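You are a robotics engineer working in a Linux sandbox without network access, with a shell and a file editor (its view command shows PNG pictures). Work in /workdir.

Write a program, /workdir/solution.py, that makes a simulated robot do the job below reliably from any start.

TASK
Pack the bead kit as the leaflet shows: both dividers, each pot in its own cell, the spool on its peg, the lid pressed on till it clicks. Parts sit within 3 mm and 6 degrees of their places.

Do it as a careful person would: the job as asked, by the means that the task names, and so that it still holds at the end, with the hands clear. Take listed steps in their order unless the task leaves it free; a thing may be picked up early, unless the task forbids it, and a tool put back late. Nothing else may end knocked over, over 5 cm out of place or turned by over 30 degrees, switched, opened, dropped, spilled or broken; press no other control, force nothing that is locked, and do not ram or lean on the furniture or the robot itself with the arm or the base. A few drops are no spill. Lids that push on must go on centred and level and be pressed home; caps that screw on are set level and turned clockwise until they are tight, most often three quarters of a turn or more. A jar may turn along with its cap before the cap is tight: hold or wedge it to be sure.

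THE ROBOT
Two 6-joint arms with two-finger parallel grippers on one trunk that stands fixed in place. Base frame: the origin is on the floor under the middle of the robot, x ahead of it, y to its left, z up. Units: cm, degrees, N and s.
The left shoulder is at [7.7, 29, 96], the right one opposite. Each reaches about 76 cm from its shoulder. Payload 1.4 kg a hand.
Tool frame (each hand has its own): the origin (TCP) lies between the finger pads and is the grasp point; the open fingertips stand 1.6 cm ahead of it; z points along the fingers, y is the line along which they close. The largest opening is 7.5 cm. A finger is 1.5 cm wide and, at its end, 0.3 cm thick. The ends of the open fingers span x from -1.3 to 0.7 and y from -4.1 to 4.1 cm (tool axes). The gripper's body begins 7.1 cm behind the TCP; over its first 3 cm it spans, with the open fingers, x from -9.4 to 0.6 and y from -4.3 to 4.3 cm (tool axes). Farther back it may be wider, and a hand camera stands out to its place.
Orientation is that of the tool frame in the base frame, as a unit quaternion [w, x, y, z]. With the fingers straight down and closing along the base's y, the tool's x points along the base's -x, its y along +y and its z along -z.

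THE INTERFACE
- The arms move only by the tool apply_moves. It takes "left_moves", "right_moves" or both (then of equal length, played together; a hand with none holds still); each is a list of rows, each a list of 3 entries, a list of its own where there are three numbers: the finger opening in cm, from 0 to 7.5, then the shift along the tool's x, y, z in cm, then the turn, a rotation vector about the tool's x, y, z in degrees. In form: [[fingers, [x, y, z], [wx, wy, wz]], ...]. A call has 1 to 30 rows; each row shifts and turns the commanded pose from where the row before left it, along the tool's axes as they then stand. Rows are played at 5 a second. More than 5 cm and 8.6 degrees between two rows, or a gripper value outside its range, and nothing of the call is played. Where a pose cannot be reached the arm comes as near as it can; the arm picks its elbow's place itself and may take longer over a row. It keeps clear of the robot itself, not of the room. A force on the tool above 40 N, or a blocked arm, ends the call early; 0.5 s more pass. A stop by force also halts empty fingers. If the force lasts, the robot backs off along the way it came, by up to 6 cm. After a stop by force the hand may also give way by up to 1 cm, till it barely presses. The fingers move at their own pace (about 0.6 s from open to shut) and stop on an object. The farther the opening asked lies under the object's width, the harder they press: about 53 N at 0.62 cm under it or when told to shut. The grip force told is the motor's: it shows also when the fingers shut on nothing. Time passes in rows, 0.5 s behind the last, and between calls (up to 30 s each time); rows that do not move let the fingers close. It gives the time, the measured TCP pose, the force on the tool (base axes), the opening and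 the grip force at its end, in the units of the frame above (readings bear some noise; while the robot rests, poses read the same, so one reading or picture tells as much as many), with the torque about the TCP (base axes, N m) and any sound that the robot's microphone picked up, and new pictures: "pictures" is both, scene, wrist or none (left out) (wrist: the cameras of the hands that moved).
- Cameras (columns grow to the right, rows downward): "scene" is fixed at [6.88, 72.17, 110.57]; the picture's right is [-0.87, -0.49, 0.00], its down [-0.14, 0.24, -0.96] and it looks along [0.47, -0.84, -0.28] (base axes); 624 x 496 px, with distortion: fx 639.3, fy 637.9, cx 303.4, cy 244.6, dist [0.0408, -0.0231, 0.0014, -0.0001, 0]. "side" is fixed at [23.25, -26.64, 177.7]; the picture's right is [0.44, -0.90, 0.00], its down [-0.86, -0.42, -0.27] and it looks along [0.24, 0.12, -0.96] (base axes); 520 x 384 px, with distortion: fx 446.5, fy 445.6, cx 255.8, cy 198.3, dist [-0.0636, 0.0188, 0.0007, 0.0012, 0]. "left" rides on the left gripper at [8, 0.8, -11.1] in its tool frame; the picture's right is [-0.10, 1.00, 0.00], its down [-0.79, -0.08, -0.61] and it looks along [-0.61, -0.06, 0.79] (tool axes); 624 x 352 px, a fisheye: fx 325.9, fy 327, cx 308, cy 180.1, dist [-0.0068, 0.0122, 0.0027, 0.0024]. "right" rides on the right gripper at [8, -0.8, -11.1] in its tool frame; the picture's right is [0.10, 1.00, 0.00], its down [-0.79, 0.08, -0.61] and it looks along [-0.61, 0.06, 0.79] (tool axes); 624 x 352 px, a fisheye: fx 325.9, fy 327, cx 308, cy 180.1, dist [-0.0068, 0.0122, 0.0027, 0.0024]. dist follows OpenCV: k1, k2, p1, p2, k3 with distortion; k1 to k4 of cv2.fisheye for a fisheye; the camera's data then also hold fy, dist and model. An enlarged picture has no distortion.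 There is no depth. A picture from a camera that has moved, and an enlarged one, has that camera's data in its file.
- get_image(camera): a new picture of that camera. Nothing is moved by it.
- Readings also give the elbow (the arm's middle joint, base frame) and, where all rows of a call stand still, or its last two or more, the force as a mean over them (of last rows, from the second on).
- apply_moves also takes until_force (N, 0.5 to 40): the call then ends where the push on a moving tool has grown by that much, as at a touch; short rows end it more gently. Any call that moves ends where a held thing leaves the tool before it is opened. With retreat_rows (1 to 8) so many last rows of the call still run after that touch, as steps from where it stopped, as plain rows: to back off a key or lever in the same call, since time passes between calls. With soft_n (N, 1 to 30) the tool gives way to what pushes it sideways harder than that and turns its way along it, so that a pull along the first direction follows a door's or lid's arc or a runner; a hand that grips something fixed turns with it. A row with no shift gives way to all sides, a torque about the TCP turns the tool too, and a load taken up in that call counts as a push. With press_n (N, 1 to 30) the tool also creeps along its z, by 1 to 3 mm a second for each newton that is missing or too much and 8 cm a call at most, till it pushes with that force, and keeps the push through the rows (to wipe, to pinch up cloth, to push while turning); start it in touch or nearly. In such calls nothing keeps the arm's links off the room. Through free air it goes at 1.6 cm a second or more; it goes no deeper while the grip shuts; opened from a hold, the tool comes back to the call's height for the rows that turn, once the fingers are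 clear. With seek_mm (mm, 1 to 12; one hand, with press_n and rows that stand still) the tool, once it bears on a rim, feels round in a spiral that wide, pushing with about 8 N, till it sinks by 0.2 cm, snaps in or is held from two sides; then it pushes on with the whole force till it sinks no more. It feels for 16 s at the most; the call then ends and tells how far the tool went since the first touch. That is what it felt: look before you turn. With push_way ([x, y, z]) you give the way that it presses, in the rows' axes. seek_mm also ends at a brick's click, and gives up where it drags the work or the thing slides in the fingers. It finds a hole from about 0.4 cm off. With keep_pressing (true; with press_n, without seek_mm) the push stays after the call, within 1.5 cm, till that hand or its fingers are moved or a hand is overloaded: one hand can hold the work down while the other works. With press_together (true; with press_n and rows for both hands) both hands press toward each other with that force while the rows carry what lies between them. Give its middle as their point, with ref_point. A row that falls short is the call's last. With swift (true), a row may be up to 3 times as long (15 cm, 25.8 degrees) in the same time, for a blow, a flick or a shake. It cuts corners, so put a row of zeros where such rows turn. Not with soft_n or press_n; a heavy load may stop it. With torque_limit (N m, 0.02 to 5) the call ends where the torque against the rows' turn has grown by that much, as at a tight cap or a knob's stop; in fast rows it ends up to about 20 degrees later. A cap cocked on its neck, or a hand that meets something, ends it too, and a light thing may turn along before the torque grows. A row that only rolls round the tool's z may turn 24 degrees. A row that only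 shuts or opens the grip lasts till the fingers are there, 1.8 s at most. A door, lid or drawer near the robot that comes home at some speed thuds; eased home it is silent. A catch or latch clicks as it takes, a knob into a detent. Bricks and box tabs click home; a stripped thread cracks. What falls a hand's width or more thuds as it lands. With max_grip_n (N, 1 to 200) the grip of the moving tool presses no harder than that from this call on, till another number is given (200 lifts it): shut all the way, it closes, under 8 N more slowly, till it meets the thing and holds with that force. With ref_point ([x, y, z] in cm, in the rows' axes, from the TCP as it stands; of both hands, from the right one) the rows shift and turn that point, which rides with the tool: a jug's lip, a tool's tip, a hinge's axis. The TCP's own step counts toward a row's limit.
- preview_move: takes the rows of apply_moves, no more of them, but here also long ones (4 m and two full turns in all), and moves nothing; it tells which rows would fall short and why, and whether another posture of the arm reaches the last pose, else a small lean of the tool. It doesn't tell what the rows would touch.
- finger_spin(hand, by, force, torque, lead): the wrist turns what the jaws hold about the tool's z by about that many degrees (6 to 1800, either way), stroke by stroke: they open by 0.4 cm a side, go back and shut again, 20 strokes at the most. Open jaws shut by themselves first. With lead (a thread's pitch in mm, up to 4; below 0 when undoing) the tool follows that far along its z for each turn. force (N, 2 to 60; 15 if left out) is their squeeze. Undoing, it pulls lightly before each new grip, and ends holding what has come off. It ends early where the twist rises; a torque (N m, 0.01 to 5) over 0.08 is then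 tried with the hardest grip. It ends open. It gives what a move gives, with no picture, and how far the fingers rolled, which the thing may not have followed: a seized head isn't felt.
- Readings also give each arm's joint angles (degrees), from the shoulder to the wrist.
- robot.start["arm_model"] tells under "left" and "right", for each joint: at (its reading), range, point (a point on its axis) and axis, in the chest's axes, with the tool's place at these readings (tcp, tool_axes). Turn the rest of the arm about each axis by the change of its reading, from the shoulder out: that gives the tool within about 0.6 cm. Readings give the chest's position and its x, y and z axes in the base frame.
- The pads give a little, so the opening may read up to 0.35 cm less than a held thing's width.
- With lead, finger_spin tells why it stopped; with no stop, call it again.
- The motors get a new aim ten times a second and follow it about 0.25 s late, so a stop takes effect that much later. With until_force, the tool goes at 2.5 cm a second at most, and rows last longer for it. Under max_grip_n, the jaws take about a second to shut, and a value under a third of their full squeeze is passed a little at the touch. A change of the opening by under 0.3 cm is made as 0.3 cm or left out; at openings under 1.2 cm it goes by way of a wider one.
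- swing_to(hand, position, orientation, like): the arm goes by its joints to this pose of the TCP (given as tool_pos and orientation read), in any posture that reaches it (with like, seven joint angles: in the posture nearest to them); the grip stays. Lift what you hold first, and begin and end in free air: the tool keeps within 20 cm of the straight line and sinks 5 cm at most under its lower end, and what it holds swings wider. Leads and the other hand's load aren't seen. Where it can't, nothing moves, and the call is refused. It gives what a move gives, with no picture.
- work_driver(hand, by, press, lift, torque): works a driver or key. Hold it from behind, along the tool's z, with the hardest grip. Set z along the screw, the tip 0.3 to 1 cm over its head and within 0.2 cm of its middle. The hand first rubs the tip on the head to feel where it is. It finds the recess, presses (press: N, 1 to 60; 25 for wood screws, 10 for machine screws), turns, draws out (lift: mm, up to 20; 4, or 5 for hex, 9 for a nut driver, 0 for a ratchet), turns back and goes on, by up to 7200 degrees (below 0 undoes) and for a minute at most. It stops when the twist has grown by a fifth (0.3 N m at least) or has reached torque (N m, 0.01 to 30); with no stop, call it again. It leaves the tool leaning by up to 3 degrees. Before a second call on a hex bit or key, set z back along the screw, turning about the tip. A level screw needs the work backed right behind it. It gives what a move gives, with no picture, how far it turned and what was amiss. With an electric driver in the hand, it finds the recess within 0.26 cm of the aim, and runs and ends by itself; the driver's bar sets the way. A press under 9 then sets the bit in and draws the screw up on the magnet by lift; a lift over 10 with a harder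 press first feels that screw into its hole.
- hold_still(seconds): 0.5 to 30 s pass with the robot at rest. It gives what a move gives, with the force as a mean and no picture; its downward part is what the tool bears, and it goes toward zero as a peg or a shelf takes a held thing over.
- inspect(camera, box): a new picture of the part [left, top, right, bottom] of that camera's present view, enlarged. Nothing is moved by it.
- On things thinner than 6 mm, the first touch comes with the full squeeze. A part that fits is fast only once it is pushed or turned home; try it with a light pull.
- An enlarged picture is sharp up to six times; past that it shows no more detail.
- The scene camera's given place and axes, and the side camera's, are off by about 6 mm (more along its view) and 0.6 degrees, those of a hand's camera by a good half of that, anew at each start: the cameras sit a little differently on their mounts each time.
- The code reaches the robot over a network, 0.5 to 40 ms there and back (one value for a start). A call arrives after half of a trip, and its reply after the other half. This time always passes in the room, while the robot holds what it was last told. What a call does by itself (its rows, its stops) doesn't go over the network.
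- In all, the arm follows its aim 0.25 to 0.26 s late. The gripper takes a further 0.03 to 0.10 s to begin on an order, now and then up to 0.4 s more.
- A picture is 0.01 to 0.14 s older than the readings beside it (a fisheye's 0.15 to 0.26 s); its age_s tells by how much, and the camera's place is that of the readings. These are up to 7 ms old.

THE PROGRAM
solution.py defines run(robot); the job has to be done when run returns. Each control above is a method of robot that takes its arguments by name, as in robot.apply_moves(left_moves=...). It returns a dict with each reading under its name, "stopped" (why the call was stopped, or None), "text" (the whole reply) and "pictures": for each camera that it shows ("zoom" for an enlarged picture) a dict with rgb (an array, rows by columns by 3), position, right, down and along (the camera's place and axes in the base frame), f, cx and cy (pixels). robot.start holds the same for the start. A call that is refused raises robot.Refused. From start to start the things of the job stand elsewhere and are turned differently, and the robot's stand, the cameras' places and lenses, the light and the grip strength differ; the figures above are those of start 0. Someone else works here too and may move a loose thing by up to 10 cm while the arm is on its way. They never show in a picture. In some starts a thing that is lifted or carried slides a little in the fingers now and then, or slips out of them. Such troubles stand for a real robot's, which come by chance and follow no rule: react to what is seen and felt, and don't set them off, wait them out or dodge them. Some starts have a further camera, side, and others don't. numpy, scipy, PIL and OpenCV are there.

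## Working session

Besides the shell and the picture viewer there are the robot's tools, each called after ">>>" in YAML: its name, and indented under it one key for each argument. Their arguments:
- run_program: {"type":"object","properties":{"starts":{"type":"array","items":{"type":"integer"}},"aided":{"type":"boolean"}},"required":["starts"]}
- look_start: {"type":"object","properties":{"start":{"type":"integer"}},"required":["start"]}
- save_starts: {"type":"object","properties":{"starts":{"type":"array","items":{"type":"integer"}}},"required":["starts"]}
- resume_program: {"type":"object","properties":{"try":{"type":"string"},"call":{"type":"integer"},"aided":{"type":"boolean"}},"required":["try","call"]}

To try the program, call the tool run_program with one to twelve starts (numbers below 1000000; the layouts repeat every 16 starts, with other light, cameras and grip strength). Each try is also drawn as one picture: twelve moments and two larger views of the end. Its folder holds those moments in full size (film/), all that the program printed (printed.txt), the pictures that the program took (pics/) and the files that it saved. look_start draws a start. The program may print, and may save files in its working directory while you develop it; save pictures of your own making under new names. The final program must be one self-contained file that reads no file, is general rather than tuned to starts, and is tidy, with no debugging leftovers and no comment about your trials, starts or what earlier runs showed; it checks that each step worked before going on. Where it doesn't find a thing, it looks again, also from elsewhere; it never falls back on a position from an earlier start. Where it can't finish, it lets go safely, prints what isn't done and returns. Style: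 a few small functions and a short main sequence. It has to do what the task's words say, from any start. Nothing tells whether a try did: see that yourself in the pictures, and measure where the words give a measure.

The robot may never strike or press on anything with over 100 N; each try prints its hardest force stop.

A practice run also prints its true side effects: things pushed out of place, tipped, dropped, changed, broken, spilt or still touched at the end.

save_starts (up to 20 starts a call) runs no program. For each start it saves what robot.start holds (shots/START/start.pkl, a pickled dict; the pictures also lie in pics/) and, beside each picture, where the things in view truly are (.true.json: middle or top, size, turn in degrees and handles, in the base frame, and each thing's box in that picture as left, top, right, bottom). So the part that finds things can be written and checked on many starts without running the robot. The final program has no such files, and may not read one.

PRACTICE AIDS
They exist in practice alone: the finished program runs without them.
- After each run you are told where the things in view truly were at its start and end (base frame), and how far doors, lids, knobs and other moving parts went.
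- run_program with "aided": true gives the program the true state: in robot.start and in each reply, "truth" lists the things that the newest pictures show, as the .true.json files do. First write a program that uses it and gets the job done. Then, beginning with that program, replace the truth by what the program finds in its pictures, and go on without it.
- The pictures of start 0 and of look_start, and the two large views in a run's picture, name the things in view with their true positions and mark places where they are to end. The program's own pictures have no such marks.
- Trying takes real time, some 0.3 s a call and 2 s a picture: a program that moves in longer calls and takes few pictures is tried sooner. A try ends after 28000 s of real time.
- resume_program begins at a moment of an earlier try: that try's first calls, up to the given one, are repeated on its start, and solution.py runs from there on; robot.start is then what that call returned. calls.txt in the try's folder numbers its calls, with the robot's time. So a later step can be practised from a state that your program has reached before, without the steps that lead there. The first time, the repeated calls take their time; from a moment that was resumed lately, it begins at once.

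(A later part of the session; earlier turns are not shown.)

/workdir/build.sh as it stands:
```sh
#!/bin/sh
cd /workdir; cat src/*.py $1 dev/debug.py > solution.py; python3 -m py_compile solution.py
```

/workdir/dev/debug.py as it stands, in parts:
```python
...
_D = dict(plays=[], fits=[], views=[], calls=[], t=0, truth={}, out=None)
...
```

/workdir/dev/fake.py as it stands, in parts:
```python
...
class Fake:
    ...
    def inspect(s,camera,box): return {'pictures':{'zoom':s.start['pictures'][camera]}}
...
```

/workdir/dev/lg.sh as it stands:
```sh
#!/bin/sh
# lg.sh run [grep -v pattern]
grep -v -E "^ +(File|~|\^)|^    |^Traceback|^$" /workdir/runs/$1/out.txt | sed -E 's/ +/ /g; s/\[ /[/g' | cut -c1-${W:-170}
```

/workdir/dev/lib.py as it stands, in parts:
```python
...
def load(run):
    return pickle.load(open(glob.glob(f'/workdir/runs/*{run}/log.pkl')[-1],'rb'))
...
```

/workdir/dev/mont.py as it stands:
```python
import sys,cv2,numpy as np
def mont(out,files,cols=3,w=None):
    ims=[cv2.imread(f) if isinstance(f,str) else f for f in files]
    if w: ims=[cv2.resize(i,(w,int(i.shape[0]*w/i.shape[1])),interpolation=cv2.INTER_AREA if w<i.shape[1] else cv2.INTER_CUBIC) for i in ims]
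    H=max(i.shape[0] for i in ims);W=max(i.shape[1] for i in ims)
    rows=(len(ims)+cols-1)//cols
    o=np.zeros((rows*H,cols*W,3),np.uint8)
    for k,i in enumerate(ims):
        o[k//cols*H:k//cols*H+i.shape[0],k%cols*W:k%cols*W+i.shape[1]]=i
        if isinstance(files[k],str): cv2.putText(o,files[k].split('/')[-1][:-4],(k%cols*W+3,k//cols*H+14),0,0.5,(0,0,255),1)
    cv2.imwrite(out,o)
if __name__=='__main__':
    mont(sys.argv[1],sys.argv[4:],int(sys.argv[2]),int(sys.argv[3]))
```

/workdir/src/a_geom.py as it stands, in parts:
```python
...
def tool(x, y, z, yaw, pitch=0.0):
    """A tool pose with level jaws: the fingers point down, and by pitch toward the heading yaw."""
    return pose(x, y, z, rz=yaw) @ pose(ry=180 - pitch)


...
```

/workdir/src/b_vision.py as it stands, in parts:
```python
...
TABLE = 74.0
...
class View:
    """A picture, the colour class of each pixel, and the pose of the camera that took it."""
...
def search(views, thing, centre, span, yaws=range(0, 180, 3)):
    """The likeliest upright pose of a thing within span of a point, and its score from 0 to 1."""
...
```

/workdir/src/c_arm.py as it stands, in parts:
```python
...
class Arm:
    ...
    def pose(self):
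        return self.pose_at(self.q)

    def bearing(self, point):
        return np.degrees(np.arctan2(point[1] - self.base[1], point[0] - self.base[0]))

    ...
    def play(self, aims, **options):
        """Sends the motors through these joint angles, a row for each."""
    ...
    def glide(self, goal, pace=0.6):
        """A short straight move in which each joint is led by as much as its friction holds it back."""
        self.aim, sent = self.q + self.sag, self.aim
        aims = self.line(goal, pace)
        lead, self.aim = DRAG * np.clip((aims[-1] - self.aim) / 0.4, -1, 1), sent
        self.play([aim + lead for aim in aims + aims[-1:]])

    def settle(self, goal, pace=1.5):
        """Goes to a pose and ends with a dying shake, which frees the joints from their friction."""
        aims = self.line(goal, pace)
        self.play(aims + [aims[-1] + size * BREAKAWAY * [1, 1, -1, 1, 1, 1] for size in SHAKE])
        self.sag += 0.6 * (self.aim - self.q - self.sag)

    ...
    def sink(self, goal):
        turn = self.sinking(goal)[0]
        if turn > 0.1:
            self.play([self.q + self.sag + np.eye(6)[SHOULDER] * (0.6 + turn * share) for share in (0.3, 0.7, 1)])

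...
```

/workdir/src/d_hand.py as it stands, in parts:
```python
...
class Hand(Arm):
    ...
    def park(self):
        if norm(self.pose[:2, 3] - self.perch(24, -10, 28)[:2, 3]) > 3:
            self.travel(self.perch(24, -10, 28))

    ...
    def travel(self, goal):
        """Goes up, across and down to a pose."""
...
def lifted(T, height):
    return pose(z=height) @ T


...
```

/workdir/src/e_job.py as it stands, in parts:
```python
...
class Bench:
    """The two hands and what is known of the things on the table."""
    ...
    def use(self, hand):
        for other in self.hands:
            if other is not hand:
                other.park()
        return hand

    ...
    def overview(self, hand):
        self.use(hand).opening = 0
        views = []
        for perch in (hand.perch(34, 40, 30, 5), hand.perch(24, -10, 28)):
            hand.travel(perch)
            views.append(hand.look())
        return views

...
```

View /workdir/dev/a.png

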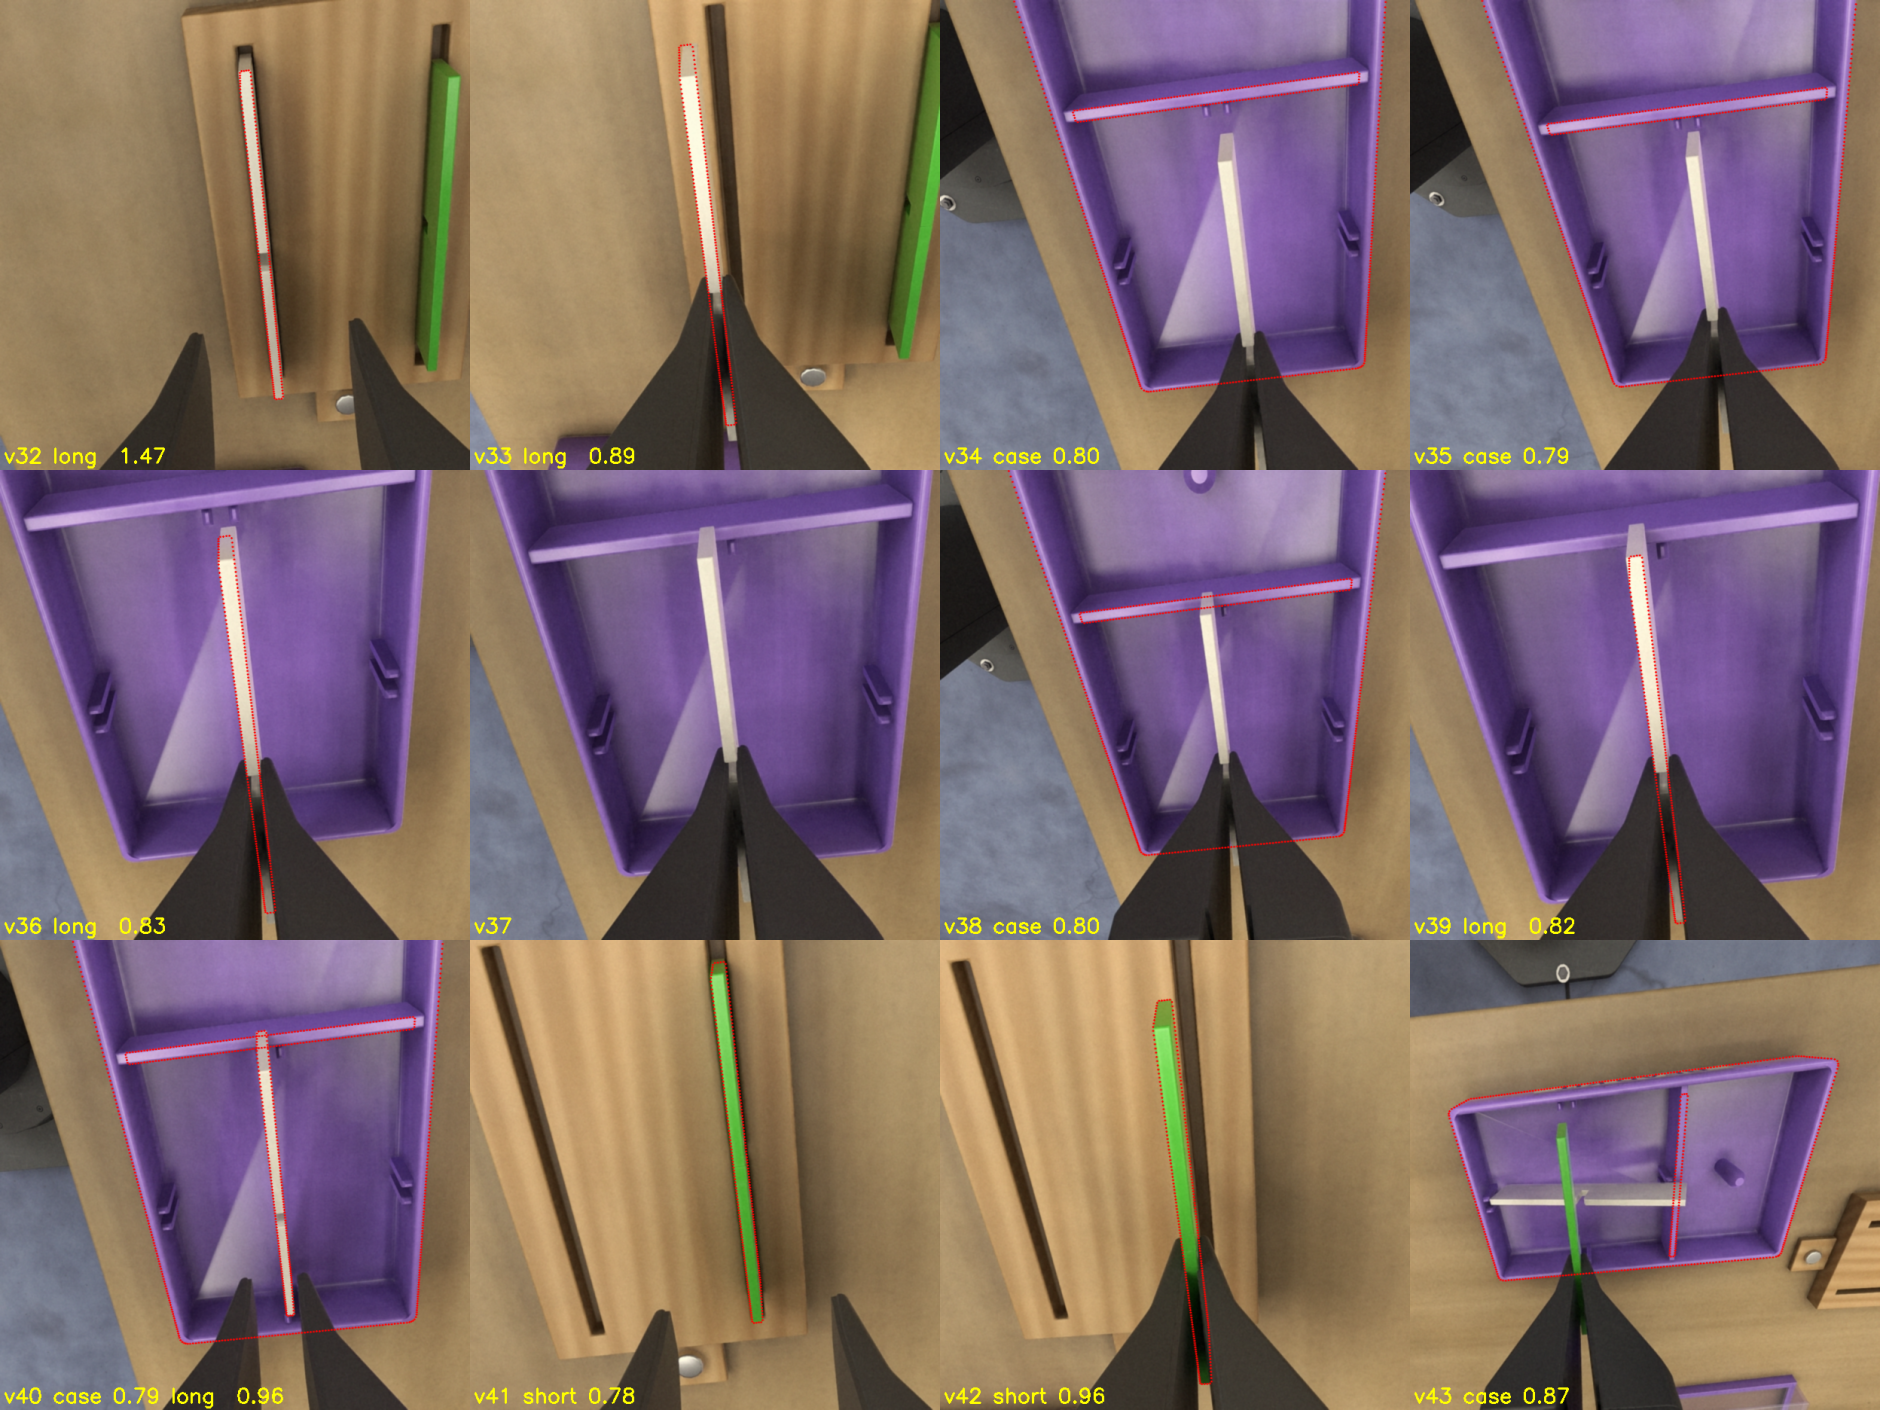

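```bash
cd /workdir/dev && cat > u7.py <<'EOF'
from lib import *
D=load(sys.argv[1]);a,b=map(int,sys.argv[2:4])
for p in D['plays']:
    if a<=p['call']<=b:
        print(p['call'],p['by'][:5],'cmd',(p['aims'][0]-p['q0'])[3:],'rest',(p['aims'][-1]-p['q0']),'dq',p['q']-p['q0'])
EOF
python3 u7.py 011_start3 122 141 | sed -E 's/ +/ /g'; python3 u7.py 011_start3 177 192| sed -E 's/ +/ /g'
```

```text
122 settl cmd [-1.67 0.60 0.40] rest [ 0.35 0.73 2.07 -3.39 0.49 0.40] dq [ 0.31 1.04 2.28 -3.62 0.49 0.61]
125 line_ cmd [ 1.36 3.80 -0.19] rest [ 0.03 -0.09 -0.16 0.15 -0.23 -0.19] dq [ 0.06 0.02 -0.10 0.44 0.19 0.03]
126 line_ cmd [ 0.15 3.78 -0.19] rest [ 0.03 -0.09 -0.16 0.15 -0.23 -0.19] dq [-0.00 -0.02 -0.09 0.08 0.13 -0.01]
127 line_ cmd [ 0.15 3.99 -0.19] rest [ 0.03 -0.09 -0.16 0.15 -0.23 -0.19] dq [ 0.03 0.05 -0.41 0.23 0.16 0.01]
128 line_ cmd [ 1.20 3.90 -0.19] rest [ 0.03 -0.09 -0.16 0.15 -0.23 -0.19] dq [-0.19 -0.07 -0.32 0.17 0.10 -0.01]
129 line_ cmd [ 1.37 -4.63 -1.32] rest [ 0.03 -0.09 -0.16 0.15 -0.23 -0.19] dq [-0.08 0.06 0.09 -0.18 -0.59 -0.52]
130 line_ cmd [ 1.57 3.52 -0.19] rest [ 0.03 -0.09 -0.16 0.15 -0.23 -0.19] dq [-0.02 0.06 -0.18 0.24 0.20 0.06]
131 line_ cmd [ 1.50 -3.60 -0.19] rest [ 0.03 -0.09 -0.16 0.15 -0.23 -0.19] dq [-0.07 -0.01 -0.09 0.14 -0.69 -0.06]
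132 line_ cmd [ 1.47 2.92 -0.19] rest [ 0.03 -0.09 -0.16 0.15 -0.23 -0.19] dq [ 0.00 0.03 0.02 -0.01 0.10 0.00]
133 line_ cmd [ 1.56 2.82 -0.19] rest [ 0.03 -0.09 -0.16 0.15 -0.23 -0.19] dq [ 0.12 -0.02 -0.00 -0.09 0.32 0.07]
134 line_ cmd [ 1.74 2.49 -0.19] rest [ 0.03 -0.09 -0.16 0.15 -0.23 -0.19] dq [ 0.06 -0.04 -0.02 0.02 0.27 -0.04]
135 line_ cmd [ 1.85 2.38 -0.19] rest [ 0.03 -0.09 -0.16 0.15 -0.23 -0.19] dq [-0.07 0.03 -0.01 -0.02 0.10 -0.12]
136 line_ cmd [ 2.02 -2.87 0.82] rest [ 0.03 -0.09 -0.16 0.15 -0.23 -0.19] dq [-0.01 -0.00 0.02 0.11 -0.58 0.19]
137 line_ cmd [ 2.04 2.35 -0.19] rest [ 0.03 -0.09 -0.16 0.15 -0.23 -0.19] dq [-0.02 -0.04 -0.02 0.22 -0.00 -0.07]
138 line_ cmd [ 1.84 2.51 -0.19] rest [ 0.03 -0.09 -0.16 0.15 -0.23 -0.19] dq [ 0.08 0.03 0.01 0.37 0.22 -0.13]
139 line_ cmd [-1.48 2.50 0.86] rest [ 0.03 -0.09 -0.16 0.15 -0.23 -0.19] dq [-0.09 -0.03 -0.09 -0.39 0.06 0.12]
140 line_ cmd [ 1.59 -0.23 -0.19] rest [ 0.03 -0.09 -0.16 0.15 -0.23 -0.19] dq [-0.02 0.06 -0.19 0.30 0.09 -0.01]
141 line_ cmd [ 1.49 -3.02 -0.19] rest [ 0.03 -0.09 -0.16 0.15 -0.23 -0.19] dq [ 0.01 -0.03 0.00 0.19 -0.62 0.01]
177 line_ cmd [ 1.30 4.41 1.43] rest [ 0.07 -0.08 -0.16 0.26 0.18 -0.16] dq [ 0.02 0.03 0.19 0.29 0.71 0.17]
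178 line_ cmd [-0.56 3.77 1.40] rest [ 0.07 -0.08 -0.16 0.26 0.18 -0.16] dq [ 0.02 0.01 0.09 -0.16 0.72 0.34]
179 line_ cmd [ 0.26 0.18 1.10] rest [ 0.07 -0.08 -0.16 0.26 0.18 -0.16] dq [-0.07 -0.10 0.02 -0.06 0.07 0.23]
180 line_ cmd [ 0.26 -3.18 -0.16] rest [ 0.07 -0.08 -0.16 0.26 0.18 -0.16] dq [ 0.05 0.05 0.31 -0.07 -0.10 0.02]
181 line_ cmd [-0.66 -3.23 -0.16] rest [ 0.07 -0.08 -0.16 0.26 0.18 -0.16] dq [-0.06 -0.01 -0.13 0.19 -0.01 -0.02]
182 line_ cmd [-0.81 -3.71 -0.16] rest [ 0.07 -0.08 -0.16 0.26 0.18 -0.16] dq [ 0.07 -0.06 -0.20 0.06 0.04 -0.02]
183 line_ cmd [-0.75 -3.91 -0.16] rest [ 0.07 -0.08 -0.16 0.26 0.18 -0.16] dq [-0.05 0.00 0.02 0.11 -0.23 0.03]
184 line_ cmd [-0.96 0.18 -0.16] rest [ 0.07 -0.08 -0.16 0.26 0.18 -0.16] dq [ 0.05 0.08 -0.08 0.14 0.02 -0.03]
185 line_ cmd [-1.11 3.81 -0.16] rest [ 0.07 -0.08 -0.16 0.26 0.18 -0.16] dq [ 0.05 0.10 -0.60 0.50 0.57 0.03]
186 line_ cmd [-1.15 -3.22 -0.16] rest [ 0.07 -0.08 -0.16 0.26 0.18 -0.16] dq [-0.12 -0.06 -0.42 0.28 -0.18 -0.00]
187 line_ cmd [-1.18 -3.38 -0.16] rest [ 0.07 -0.08 -0.16 0.26 0.18 -0.16] dq [-0.03 0.04 -0.81 0.63 -0.15 -0.02]
188 line_ cmd [-1.19 -3.33 -0.16] rest [ 0.07 -0.08 -0.16 0.26 0.18 -0.16] dq [-0.07 0.02 -0.53 0.24 -0.19 0.02]
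189 line_ cmd [ 1.92 -3.34 -0.16] rest [ 0.07 -0.08 -0.16 0.26 0.18 -0.16] dq [-0.02 0.00 -0.47 0.33 -0.19 -0.01]
190 line_ cmd [ 1.84 -3.21 -0.16] rest [ 0.07 -0.08 -0.16 0.26 0.18 -0.16] dq [ 0.00 0.04 0.00 0.49 -0.07 0.00]
191 line_ cmd [-1.15 -3.45 -0.16] rest [ 0.07 -0.08 -0.16 0.26 0.18 -0.16] dq [-0.01 0.01 0.03 0.01 0.06 -0.01]
192 line_ cmd [-1.30 -3.88 -0.16] rest [ 0.07 -0.08 -0.16 0.26 0.18 -0.16] dq [ 0.02 -0.06 0.06 -0.29 0.01 0.01]
```

```bash
cd /workdir; for s in 4 9 11; do echo == $s; W=150 dev/lg.sh 011_start$s | grep -E "divider|lined|miss|sunk|lowered|gripped|front|!!" | head -24; done; for s in 13 0; do echo == $s; W=150 dev/lg.sh 011_start$s | tail -n 22 | grep -v -E "calib|raise|solution"; done
```

```text
== 4
 95 c52 v23 short divider [41.25 32.65 74.55 0.00 0.00 87.00] 0.54
 95 c52 v23 long divider [36.10 30.90 74.55 0.00 0.00 90.00] 0.35
 95 c52 v23 front 25.00
 95 c52 v23 plan long divider 1.11 ('left', array([35.44, 6.17, 74.15, 0.00, 0.00, -40.49]), array([-0.00, 0.00, 2.90, 0.00, 180.00, 0.00]))
 104 c55 v24 sight long divider [37.69 33.37 73.35 -1.42 -1.49 89.51] moved [1.59 2.47 -1.20] score 0.70 support 0.78
 104 c55 v24 plan long divider 0.99 ('left', array([35.44, 6.17, 74.15, 0.00, 0.00, -40.49]), array([-0.00, 0.00, 2.90, 0.00, 180.00, 0.00]))
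 105 c57 v25 sight long divider [37.80 33.17 73.81 -3.47 -3.42 89.63] moved [0.11 -0.21 0.46] score 0.70 support 0.85
 109 c58 v25 grasp miss [0.09 0.27 0.31 -0.61 0.03 -0.13]
 110 c59 v25 gripped 0.22 [0.05 -0.10 0.22 0.30 -0.03 -0.20]
 113 c62 v26 hold long divider [0.04 -0.17 -0.03 -2.09 -2.94 -0.03] support 0.72 width 0.20
 125 c69 v29 hold long divider [-0.44 -0.00 -0.05 -0.23 2.07 -0.26] support 0.88 width 0.20
 125 c69 v29 hover miss [0.38 -0.22 0.65]
 131 c75 v29 lined up True [-0.00 0.04 -0.19]
 132 c76 v29 sunk [-0.48 -0.05 -0.80 0.32 1.85 0.07] [-1.7, 0.2, 2.0]
 134 c78 v30 lowered [-0.48 -0.11 1.71 0.33 1.89 0.09] [-1.1, 0.7, 10.7]
 134 c80 v32 hold long divider [0.02 0.00 -0.03 -0.05 0.23 0.03] support 0.84 width 0.20
 139 c85 v33 VERIFY long divider [0.36 -0.01 0.02 -0.96 -1.29 0.53] support 0.97
 139 c85 v33 plan short divider 2.06 ('left', array([35.09, 6.16, 74.33, -0.02, -0.02, 49.22]), array([1.30, 0.00, 2.90, 0.00, 180.00, 0.00]))
 147 c89 v34 sight short divider [42.66 32.60 74.27 -1.42 -1.92 89.71] moved [1.41 -0.05 -0.29] score 0.74 support 0.93
 152 c91 v34 grasp miss [0.03 -0.01 -0.10 0.24 -0.51 -0.07]
 153 c92 v34 gripped 0.18 [0.02 -0.02 -0.12 0.30 -0.20 -0.19]
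 156 c95 v35 hold short divider [-0.13 -0.13 0.02 -2.51 -0.65 -0.20] support 0.88 width 0.18
 165 c102 v38 hold short divider [0.38 -0.01 -0.32 0.05 2.12 -0.01] support 1.00 width 0.18
 165 c102 v38 hover miss [-0.37 -0.30 0.14]
== 9
 92 c50 v23 short divider [46.45 32.05 74.35 0.00 0.00 87.00] 0.76
 92 c50 v23 long divider [41.50 32.50 74.35 0.00 0.00 87.00] 0.82
 92 c50 v23 front 29.50
 106 c54 v24 grasp miss [0.39 -0.02 1.45 -0.34 0.92 0.06]
 107 c55 v24 gripped 0.00 [0.43 0.08 1.44 -0.48 1.07 0.08]
 163 c83 v31 plan long divider 1.54 ('left', array([37.20, 11.22, 73.95, 0.00, 0.00, -89.81]), array([-0.00, 0.00, 2.90, 0.00, 180.00, 0.00]))
 175 c87 v32 sight long divider [42.21 32.95 73.91 -0.33 -1.27 88.44] moved [0.71 0.45 -0.44] score 0.93 support 0.95
 203 c113 v32 grasp miss [-0.26 0.06 0.04 0.18 1.87 -0.63]
 204 c114 v32 gripped 0.24 [-0.31 -0.04 0.09 0.38 1.63 -0.83]
 207 c117 v33 hold long divider [0.03 -0.07 0.04 0.04 1.33 0.53] support 0.86 width 0.24
 221 c125 v36 hold long divider [0.06 -0.21 -0.11 -4.64 0.07 -0.25] support 0.72 width 0.24
 221 c125 v36 hover miss [-0.07 0.12 0.12]
 245 c150 v36 lined up False [-0.21 0.16 -0.11]
 246 c151 v36 sunk [0.00 -0.07 -0.40 -3.92 0.72 0.15] [-2.0, 0.9, 4.0]
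 251 c156 v39 hold long divider [-0.03 -0.01 -0.03 -0.19 1.08 -0.05] support 0.63 width 0.24
 251 c156 v39 hover miss [-0.06 0.09 0.05]
== 11
 100 c52 v23 short divider [41.25 27.25 74.34 0.00 0.00 87.00] 0.38
 100 c52 v23 long divider [36.30 28.10 74.34 0.00 0.00 87.00] 0.36
 100 c52 v23 front 24.50
 100 c52 v23 plan long divider 1.67 ('left', array([34.63, -4.45, 73.94, 0.00, 0.00, 7.05]), array([-0.00, 0.00, 2.90, 0.00, 180.00, 0.00]))
 108 c55 v24 sight long divider [35.31 28.11 73.97 -4.22 4.24 -91.42] moved [-0.99 0.01 -0.37] score 0.63 support 0.92
 136 c81 v24 grasp miss [0.03 0.05 0.24 0.34 0.10 0.74]
 137 c82 v24 gripped 0.23 [0.05 -0.09 0.29 0.52 0.12 0.65]
 140 c85 v25 hold long divider [-0.07 -0.15 0.12 -3.02 -0.08 -0.41] support 0.83 width 0.23
 154 c93 v28 hold long divider [-0.01 0.02 -0.05 0.38 1.08 0.04] support 0.77 width 0.23
 154 c93 v28 hover miss [-0.07 0.43 0.04]
== 13
 56 c31 v13 offsets [0.00 0.44 1.09 3.07 0.51 -2.45 -0.00 -0.00 -0.00 0.00 -0.00 -0.00 -0.19] rms 0.42 max 0.97
 66 c35 v15 offsets [-0.99 0.54 0.95 3.09 0.51 -2.30 1.45 0.18 0.20 0.42 1.20 0.47 -0.19] rms 0.38 max 1.03
 70 c39 v17 offsets [-1.04 0.49 0.95 3.14 0.51 -2.40 1.53 0.47 -0.20 0.61 1.14 0.61 -0.17] rms 0.40 max 1.00
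 78 c43 v19 offsets [-0.77 0.44 1.14 3.05 0.51 -2.71 1.72 -0.08 0.77 0.10 1.25 1.35 -0.21] rms 0.48 max 1.35
 99 c52 v23 lid [52.20 30.20 73.79 0.00 0.00 117.00] 0.39
 99 c52 v23 spool [55.90 -20.10 73.79 0.00 0.00 0.00] 0.51
 99 c52 v23 pink pot [30.90 -24.90 73.79 0.00 0.00 0.00] 0.82
 99 c52 v23 yellow pot [40.90 -14.70 73.79 0.00 0.00 0.00] 0.64
 99 c52 v23 blue pot [59.70 12.50 73.79 0.00 0.00 0.00] 0.50
 99 c52 v23 orange pot [33.30 -14.10 73.79 0.00 0.00 0.00] 0.78
 99 c52 v23 short divider [40.25 28.45 74.39 0.00 0.00 87.00] 0.34
 99 c52 v23 long divider [46.70 31.10 74.39 0.00 0.00 117.00] 0.38
 99 c52 v23 front 24.50
 99 c52 v23 plan long divider 8 None
 99 c52 v23 plan long divider inf None
 99 c52 v23 Traceback (most recent call last):
<run_path>.Trouble: the long divider is out of reach
 99 c52 v23 end
== 0
 69 c37 v17 offsets [1.55 0.43 -0.80 -1.43 0.39 -1.76 -1.04 0.22 -0.36 1.15 1.17 -2.31 0.01] rms 0.61 max 1.32
 77 c41 v19 offsets [1.65 0.39 -0.67 -1.52 0.38 -1.91 -1.14 -0.04 0.20 0.90 0.94 -2.25 -0.02] rms 0.70 max 1.37
 97 c50 v23 lid [62.60 27.00 73.98 0.00 0.00 177.00] 0.30
 97 c50 v23 spool [51.50 -22.30 73.98 0.00 0.00 0.00] 0.55
 97 c50 v23 pink pot [61.50 39.10 73.98 0.00 0.00 0.00] 0.52
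 97 c50 v23 yellow pot [67.10 -36.70 73.98 0.00 0.00 0.00] 0.74
 97 c50 v23 blue pot [52.30 -2.10 73.98 0.00 0.00 0.00] 0.50
 97 c50 v23 orange pot [46.70 -32.70 73.98 0.00 0.00 0.00] 0.64
 97 c50 v23 short divider [47.45 16.45 74.58 0.00 0.00 87.00] 0.50
 97 c50 v23 long divider [42.50 17.10 74.58 0.00 0.00 87.00] 0.48
 97 c50 v23 front 30.50
 97 c50 v23 plan case 2.72 ('right', array([38.50, -2.00, 73.98, 0.00, 0.00, -90.00]), array([-2.15, 1.50, 3.05, 127.28, -127.28, 0.00]))
 106 c53 v24 sight case [41.34 -6.54 73.99 -0.16 -0.06 -76.70] moved [-0.18 0.16 0.01] score 0.58 support 0.97
 110 c54 v24 grasp miss [-0.22 0.12 -0.14 -0.07 -0.40 0.16]
 111 c55 v24 gripped 0.24 [-0.20 0.17 -0.15 0.01 -0.45 0.10]
 114 c58 v25 hold case [-0.01 0.02 0.09 0.54 -0.04 0.13] support 0.84 width 0.24
 116 c59 v25 !! stopped in row 6 (right hand): the held thing left the tool; the commanded pose is now the measured one ['stopped in row 6 (right hand
 116 c59 v25 Traceback (most recent call last):
<run_path>.Trouble: stopped in row 6 (right hand): the held thing left the tool; the commanded pose is now the measured one
 116 c59 v25 end
```

```bash
cd /workdir/dev; python3 u7.py 011_start11 56 72 | sed -E 's/ +/ /g'; echo; python3 u7.py 011_start9 88 100| sed -E 's/ +/ /g'; echo; python3 u7.py 011_start4 66 78| sed -E 's/ +/ /g'
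```

```text
56 settl cmd [-1.34 -0.15 0.00] rest [-0.13 11.68 -0.13 -5.76 -1.02 1.00] dq [-0.02 11.42 -0.07 -5.36 -0.46 1.15]
57 line_ cmd [-1.63 -1.45 -0.09] rest [-0.07 0.15 -0.04 -0.24 -0.33 -0.09] dq [-0.20 -0.03 0.01 0.14 -0.01 -0.07]
58 line_ cmd [-1.83 -1.87 -0.09] rest [-0.07 0.15 -0.04 -0.24 -0.33 -0.09] dq [ 0.05 -0.01 -0.00 -0.05 0.02 0.02]
59 line_ cmd [-1.89 -1.89 -0.09] rest [-0.07 0.15 -0.04 -0.24 -0.33 -0.09] dq [ 0.02 0.03 -0.05 0.06 0.03 0.07]
60 line_ cmd [-1.99 -1.98 -0.09] rest [-0.07 0.15 -0.04 -0.24 -0.33 -0.09] dq [-0.08 -0.03 0.01 -0.01 -0.03 -0.09]
61 line_ cmd [-2.10 -2.19 -0.09] rest [-0.07 0.15 -0.04 -0.24 -0.33 -0.09] dq [-0.18 -0.02 -0.02 -0.02 -0.23 -0.02]
62 line_ cmd [-2.15 -2.28 -0.09] rest [-0.07 0.15 -0.04 -0.24 -0.33 -0.09] dq [-0.03 -0.07 -0.02 -0.07 -0.20 0.11]
63 line_ cmd [-2.20 -2.25 -0.09] rest [-0.07 0.15 -0.04 -0.24 -0.33 -0.09] dq [ 0.12 0.09 0.02 0.11 0.05 -0.02]
64 line_ cmd [-2.52 -2.21 -0.09] rest [-0.07 0.15 -0.04 -0.24 -0.33 -0.09] dq [ 0.13 -0.06 -0.01 -0.15 -0.04 0.11]
65 line_ cmd [-2.56 -2.09 -0.09] rest [-0.07 0.15 -0.04 -0.24 -0.33 -0.09] dq [ 0.02 0.03 -0.04 0.09 -0.02 0.10]
66 line_ cmd [-2.80 -0.33 -0.09] rest [-0.07 0.15 -0.04 -0.24 -0.33 -0.09] dq [-0.15 0.03 -0.01 0.00 -0.09 -0.03]
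67 line_ cmd [-2.97 -2.35 -1.43] rest [-0.07 0.15 -0.04 -0.24 -0.33 -0.09] dq [ 0.07 -0.04 0.01 -0.09 0.03 0.03]
68 line_ cmd [-3.13 -2.42 -0.09] rest [-0.07 0.15 -0.04 -0.24 -0.33 -0.09] dq [-0.06 -0.02 0.00 -0.10 0.00 0.20]
69 line_ cmd [-3.27 -2.72 -1.71] rest [-0.07 0.15 -0.04 -0.24 -0.33 -0.09] dq [-0.01 0.00 0.01 0.10 0.02 -0.06]
70 line_ cmd [-3.66 -2.96 -1.75] rest [-0.07 0.15 -0.04 -0.24 -0.33 -0.09] dq [-0.02 -0.01 -0.01 0.01 -0.14 -0.23]
71 line_ cmd [-3.96 -2.86 -0.09] rest [-0.07 0.15 -0.04 -0.24 -0.33 -0.09] dq [ 0.02 -0.01 -0.00 -0.01 0.09 0.01]
72 line_ cmd [-4.28 -3.14 -0.09] rest [-0.07 0.15 -0.04 -0.24 -0.33 -0.09] dq [-0.01 0.02 0.01 0.01 -0.10 0.12]

88 settl cmd [-1.63 0.16 0.50] rest [ -0.10 8.24 3.04 -11.51 0.49 1.48] dq [ -0.21 7.25 2.88 -10.78 0.13 1.31]
89 line_ cmd [-0.70 1.46 0.14] rest [ 0.11 0.99 0.20 -0.70 0.16 0.14] dq [ 0.11 -0.04 0.02 -0.08 -0.01 -0.02]
90 line_ cmd [-0.70 1.78 0.14] rest [ 0.11 0.99 0.20 -0.70 0.16 0.14] dq [ 0.00 0.05 -0.05 0.06 0.01 0.00]
91 line_ cmd [-0.70 1.86 0.14] rest [ 0.11 0.99 0.20 -0.70 0.16 0.14] dq [ 0.01 -0.02 0.01 -0.03 -0.02 -0.00]
92 line_ cmd [-0.70 1.99 0.14] rest [ 0.11 0.99 0.20 -0.70 0.16 0.14] dq [-0.01 0.07 -0.03 0.03 0.01 -0.00]
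93 line_ cmd [-0.70 2.05 0.14] rest [ 0.11 0.99 0.20 -0.70 0.16 0.14] dq [ 0.01 -0.04 0.02 0.00 -0.00 0.01]
94 line_ cmd [-0.70 2.19 0.14] rest [ 0.11 0.99 0.20 -0.70 0.16 0.14] dq [-0.02 -0.00 -0.01 -0.00 0.06 -0.07]
95 line_ cmd [-0.70 2.21 0.14] rest [ 0.11 0.99 0.20 -0.70 0.16 0.14] dq [ 0.03 -0.00 0.01 0.00 -0.00 0.07]
96 line_ cmd [-0.70 2.41 0.14] rest [ 0.11 0.99 0.20 -0.70 0.16 0.14] dq [-0.10 0.01 -0.01 0.01 -0.12 -0.10]
97 line_ cmd [-0.70 2.46 0.14] rest [ 0.11 0.99 0.20 -0.70 0.16 0.14] dq [-0.08 -0.03 0.03 -0.00 -0.02 0.02]
98 line_ cmd [-0.70 2.46 0.14] rest [ 0.11 0.99 0.20 -0.70 0.16 0.14] dq [-0.07 0.03 -0.02 -0.03 -0.02 -0.02]
99 line_ cmd [-0.70 2.50 0.14] rest [ 0.11 0.99 0.20 -0.70 0.16 0.14] dq [ 0.04 -0.01 0.00 0.01 0.01 0.02]
100 line_ cmd [-0.70 2.79 0.14] rest [ 0.11 0.99 0.20 -0.70 0.16 0.14] dq [ 0.07 -0.02 0.00 0.01 0.06 0.03]

67 settl cmd [-1.95 0.60 -0.17] rest [ 0.64 1.04 2.10 -3.77 0.61 -0.14] dq [ 0.70 0.86 2.76 -4.09 0.70 -0.33]
70 line_ cmd [-1.68 1.20 1.61] rest [-0.01 0.23 -0.35 0.16 -0.02 0.17] dq [ 0.07 -0.04 0.03 -0.20 0.20 0.19]
71 line_ cmd [-1.60 1.19 1.57] rest [-0.01 0.23 -0.35 0.16 -0.02 0.17] dq [-0.12 -0.01 0.06 -0.31 0.08 0.23]
72 line_ cmd [-1.35 -0.02 0.17] rest [-0.01 0.23 -0.35 0.16 -0.02 0.17] dq [ 0.15 0.06 0.01 -0.49 0.06 0.10]
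73 line_ cmd [ 0.16 1.19 1.26] rest [-0.01 0.23 -0.35 0.16 -0.02 0.17] dq [-0.08 0.01 -0.02 -0.21 0.14 0.24]
74 line_ cmd [ 1.30 -0.02 0.17] rest [-0.01 0.23 -0.35 0.16 -0.02 0.17] dq [-0.15 0.00 0.03 -0.09 0.02 0.04]
75 line_ cmd [ 1.45 -1.27 -0.97] rest [-0.01 0.23 -0.35 0.16 -0.02 0.17] dq [-0.00 -0.00 -0.02 0.19 -0.46 -0.11]
76 sink cmd [ 0.16 -0.02 0.17] rest [-0.01 2.86 -0.35 0.16 -0.02 0.17] dq [ 0.05 1.72 0.09 -0.02 -0.08 -0.08]
78 glide cmd [-0.70 -0.02 0.17] rest [-0.01 3.02 1.35 -3.61 -0.02 0.17] dq [ 0.06 0.17 0.03 -0.17 0.01 0.08]
```

```bash
cd /workdir/dev; cat > u8.py <<'EOF'
from lib import *
import matplotlib; matplotlib.use('Agg'); import matplotlib.pyplot as plt
fig,ax=plt.subplots(4,6,figsize=(19,11))
for r,(run,side) in enumerate((('011_start3','left'),('011_start3','right'),('011_start4','left'),('011_start4','right'))):
    D=load(run)
    for p in D['plays']:
        if p['side']!=side or p['by'] not in('move','glide','settle','sink'): continue
        A=np.vstack([p['aim0'],p['aims']]);d=A[-1]-A[max(0,len(A)-4)]
        if p['by']=='settle': d=d*0
        for j in range(6): ax[r,j].plot(np.arcsinh(d[j]),(p['aims'][-1]-p['q'])[j],'.',c=dict(move='b',glide='g',settle='r',sink='k')[p['by']]);ax[r,j].set_ylim(-1.5,1.5);ax[r,j].grid(True)
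plt.tight_layout();plt.savefig('a.png',dpi=90)
EOF
python3 u8.py
```

```text
Traceback (most recent call last):
  File "/workdir/dev/u8.py", line 2, in <module>
    import matplotlib; matplotlib.use('Agg'); import matplotlib.pyplot as plt
    ^^^^^^^^^^^^^^^^^
ModuleNotFoundError: No module named 'matplotlib'
```

View /workdir/dev/a.png

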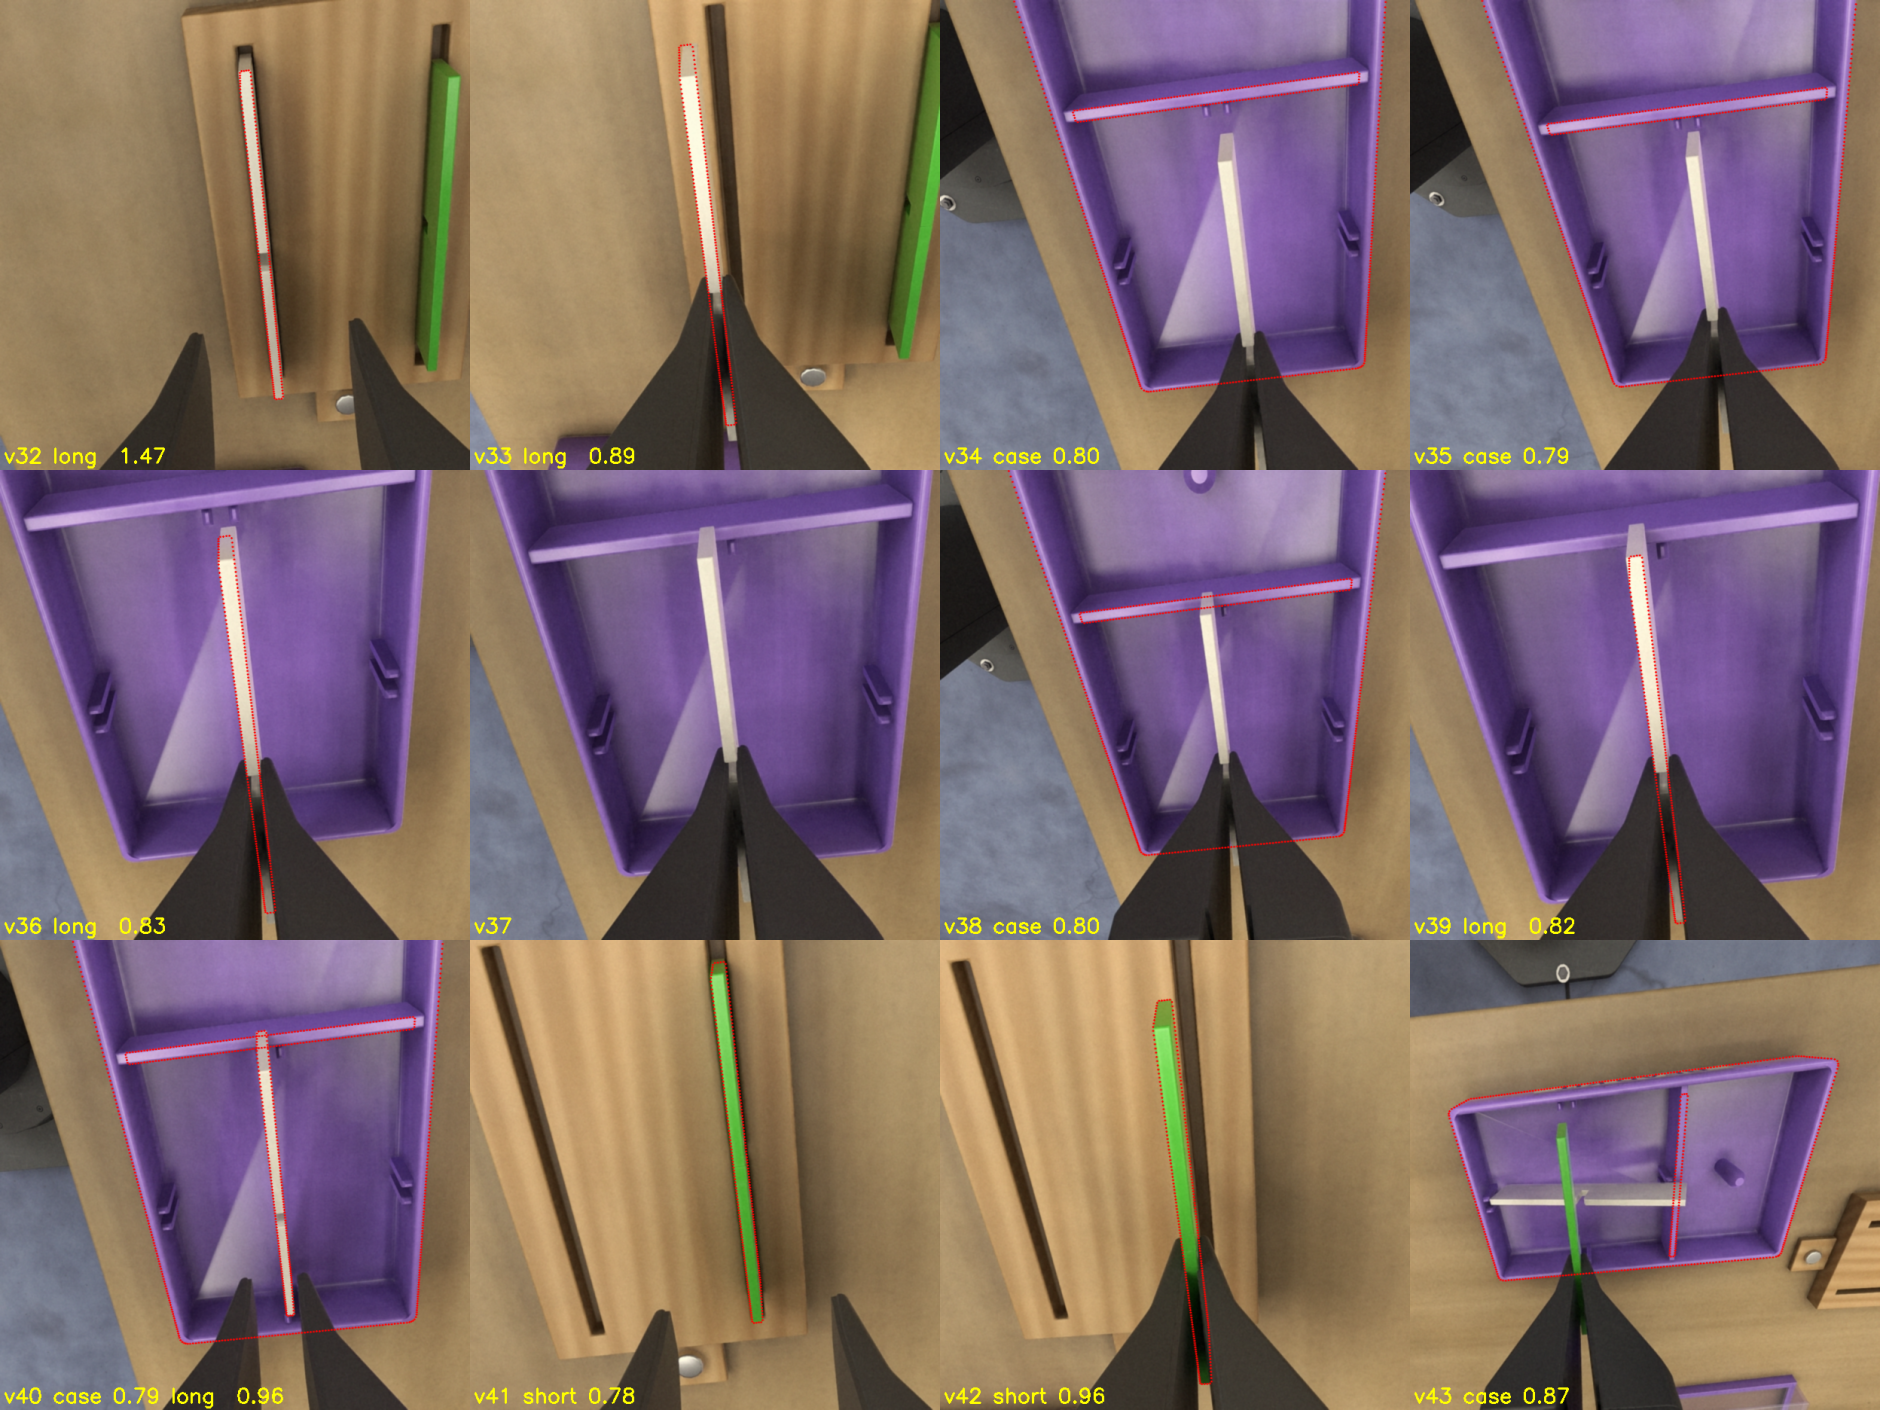

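```bash
cd /workdir/dev; cat > u8.py <<'EOF'
from lib import *
for run,side in (('011_start3','left'),('011_start3','right'),('011_start4','left'),('011_start4','right'),('011_start9','left')):
    D=load(run);R=[]
    for p in D['plays']:
        if p['side']!=side or p['by'] not in('move','settle'): continue
        A=np.vstack([p['aim0'],p['aims']]);d=A[-1]-A[max(0,len(A)-4)]
        R.append(np.r_[d*(p['by']=='move'),p['aims'][-1]-p['q'],p['by']=='settle'])
    R=np.array(R);print(run,side)
    for name,f in (('+',lambda j:R[:,j]>1),('-',lambda j:R[:,j]<-1),('s',lambda j:R[:,12]>0)):
        print('  ',name,' '.join('%5.2f~%.2f'%(np.median(R[f(j),6+j]),1.48*np.median(abs(R[f(j),6+j]-np.median(R[f(j),6+j])))) for j in range(6)))
EOF
python3 u8.py 2>/dev/null
cat > x2.py <<'EOF'


def run(robot):
    bench = Bench(robot)
    for hand in bench.hands:
        hand.park()
    hand, case = bench.hands[0], bench.case
    case.pose = search(bench.overview(hand), case, (50, 0, TABLE), (28, 40))[0]
    hand.opening = 0
    T = tool(*case.pose[:2, 3], TABLE + 9, hand.bearing(case.pose[:3, 3]))
    hand.travel(T)
    hand.settle(T)

    def shot(tag):
        view = View(robot.inspect(camera='left', box=[190, 10, 430, 250])['pictures']['zoom'], hand.pose @ hand.mount, hand.gains)
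        _D.setdefault('shots', []).append((tag, view.number, hand.q, hand.aim, hand.pose))

    shot('settle')
    rest = hand.aim.copy()
    for k in range(3):
        hand.play([rest] * 2); shot('still')
    for j, size in ((4, 1.0), (4, 1.0), (4, 1.3), (4, -1.0), (4, -1.0), (4, -1.3), (3, 1.1), (3, 1.1), (3, -1.1), (3, -1.1), (5, 1.2), (5, -1.2), (0, 0.7), (0, 0.7), (0, -0.7), (0, -0.7)):
        hand.play([hand.q + hand.sag + np.eye(6)[j] * size, hand.q + hand.sag]); shot('pulse %d %.1f' % (j, size))
    for k in range(4):
        hand.settle(T); shot('settle')
    for k in range(3):
        hand.sink(lifted(hand.pose, -0.8)); shot('sink')
        hand.glide(lifted(hand.pose, -1.5)); shot('down')
        hand.glide(T); shot('up')
EOF
cd ..; ./build.sh dev/x2.py
```

```text
011_start3 left
   +  0.22~0.17  0.72~0.30  0.26~0.27  0.70~0.39  0.55~0.17  0.57~0.13
   - -0.38~0.17 -1.05~0.08 -0.77~0.53 -0.19~0.14 -0.61~0.00 -0.60~0.13
   s  0.04~0.02 -0.09~0.07 -0.17~0.06  0.26~0.12 -0.01~0.17 -0.18~0.08
011_start3 right
   +  0.31~0.08  0.72~0.26  0.40~0.28  0.40~0.41  0.51~0.00  0.37~0.08
   - -0.17~0.22 -0.95~0.24 -0.59~0.44 -0.42~0.29 -0.44~0.13 -0.31~0.19
   s  0.02~0.05 -0.08~0.17 -0.40~0.21  0.07~0.20  0.08~0.10 -0.04~0.08
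011_start4 left
   +  0.35~0.15  0.73~0.29  0.12~0.21  0.71~0.47  0.50~0.00  0.72~0.13
   - -0.18~0.13 -0.76~0.19 -0.97~0.58 -0.23~0.18   nan~nan -0.48~0.17
   s  0.12~0.06 -0.07~0.07 -0.59~0.22  0.33~0.24  0.13~0.14  0.19~0.13
011_start4 right
   +  0.34~0.11  0.93~0.29 -0.20~0.38  0.79~0.38   nan~nan  0.34~0.23
   - -0.20~0.03 -0.82~0.10 -1.17~0.43  0.12~0.36 -0.45~0.00 -0.29~0.12
   s -0.00~0.05  0.05~0.19 -0.54~0.09  0.27~0.12  0.02~0.08 -0.15~0.07
011_start9 left
   +  0.21~0.15  0.80~0.24  0.38~0.34  0.29~0.27  0.20~0.11  0.33~0.07
   - -0.40~0.02 -0.73~0.36 -0.70~0.31 -0.34~0.29   nan~nan -0.42~0.07
   s  0.06~0.10  0.49~0.82  0.13~0.23 -0.55~0.34 -0.05~0.16  0.05~0.16
```

>>> run_program:
  starts: [4,13]
  aided: true

```text
start 4: the program ran to its end; ended at 63 s after 74 calls; force stops 0; side effects: none; picture: runs/012_start4/film.png
truly, at the start (base frame, cm): purple bead case middle [37.9, 5.5, 75.5], turned 140.0 degrees; long divider middle [36.7, 33.5, 75.8], turned -90.0 degrees; short divider middle [41.7, 33.5, 75.8], turned -90.0 degrees; pink bead pot middle [49.0, -24.4, 76.1], turned 25.0 degrees; yellow bead pot middle [56.0, 14.3, 76.1], turned -85.0 degrees; blue bead pot middle [52.1, 6.8, 76.1], turned -29.0 degrees; orange bead pot middle [56.8, -12.6, 76.1], turned 47.0 degrees; elastic cord spool middle [53.4, -4.7, 76.0], turned 8.0 degrees; clear case lid middle [52.2, 32.5, 76.7], turned 91.0 degrees
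truly, at the end (base frame, cm): purple bead case middle [37.9, 5.5, 75.5], turned 140.0 degrees; long divider middle [36.7, 33.5, 75.8], turned -90.0 degrees; short divider middle [41.7, 33.5, 75.8], turned -90.0 degrees; pink bead pot middle [49.0, -24.4, 76.1], turned 25.0 degrees; yellow bead pot middle [56.0, 14.3, 76.1], turned -85.0 degrees; blue bead pot middle [52.1, 6.8, 76.1], turned -29.0 degrees; orange bead pot middle [56.8, -12.6, 76.1], turned 47.0 degrees; elastic cord spool middle [53.4, -4.7, 76.0], turned 8.0 degrees; clear case lid middle [52.2, 32.5, 76.7], turned 91.0 degrees; leaflet middle [75.5, 16.1, 87.3], turned -84.0 degrees

start 13: the program ran to its end; ended at 68 s after 74 calls; force stops 0; side effects: none; picture: runs/012_start13/film.png
truly, at the start (base frame, cm): purple bead case middle [35.4, -2.7, 75.5], turned -179.0 degrees; long divider middle [36.7, 28.5, 75.8], turned -90.0 degrees; short divider middle [41.7, 28.5, 75.8], turned -90.0 degrees; pink bead pot middle [31.8, -25.4, 76.1], turned -16.0 degrees; yellow bead pot middle [41.8, -15.0, 76.1], turned 137.0 degrees; blue bead pot middle [61.0, 12.2, 76.1], turned 130.0 degrees; orange bead pot middle [34.2, -14.4, 76.1], turned -57.0 degrees; elastic cord spool middle [57.2, -20.6, 76.0], turned -174.0 degrees; clear case lid middle [54.0, 30.0, 76.7], turned 119.0 degrees
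truly, at the end (base frame, cm): purple bead case middle [35.4, -2.7, 75.5], turned -179.0 degrees; long divider middle [36.7, 28.5, 75.8], turned -90.0 degrees; short divider middle [41.7, 28.5, 75.8], turned -90.0 degrees; pink bead pot middle [31.8, -25.4, 76.1], turned -16.0 degrees; yellow bead pot middle [41.8, -15.0, 76.1], turned 137.0 degrees; blue bead pot middle [61.0, 12.2, 76.1], turned 130.0 degrees; orange bead pot middle [34.2, -14.4, 76.1], turned -57.0 degrees; elastic cord spool middle [57.2, -20.6, 76.0], turned -174.0 degrees; clear case lid middle [54.0, 30.0, 76.7], turned 119.0 degrees; leaflet middle [76.9, 6.9, 87.3], turned -90.0 degrees
```

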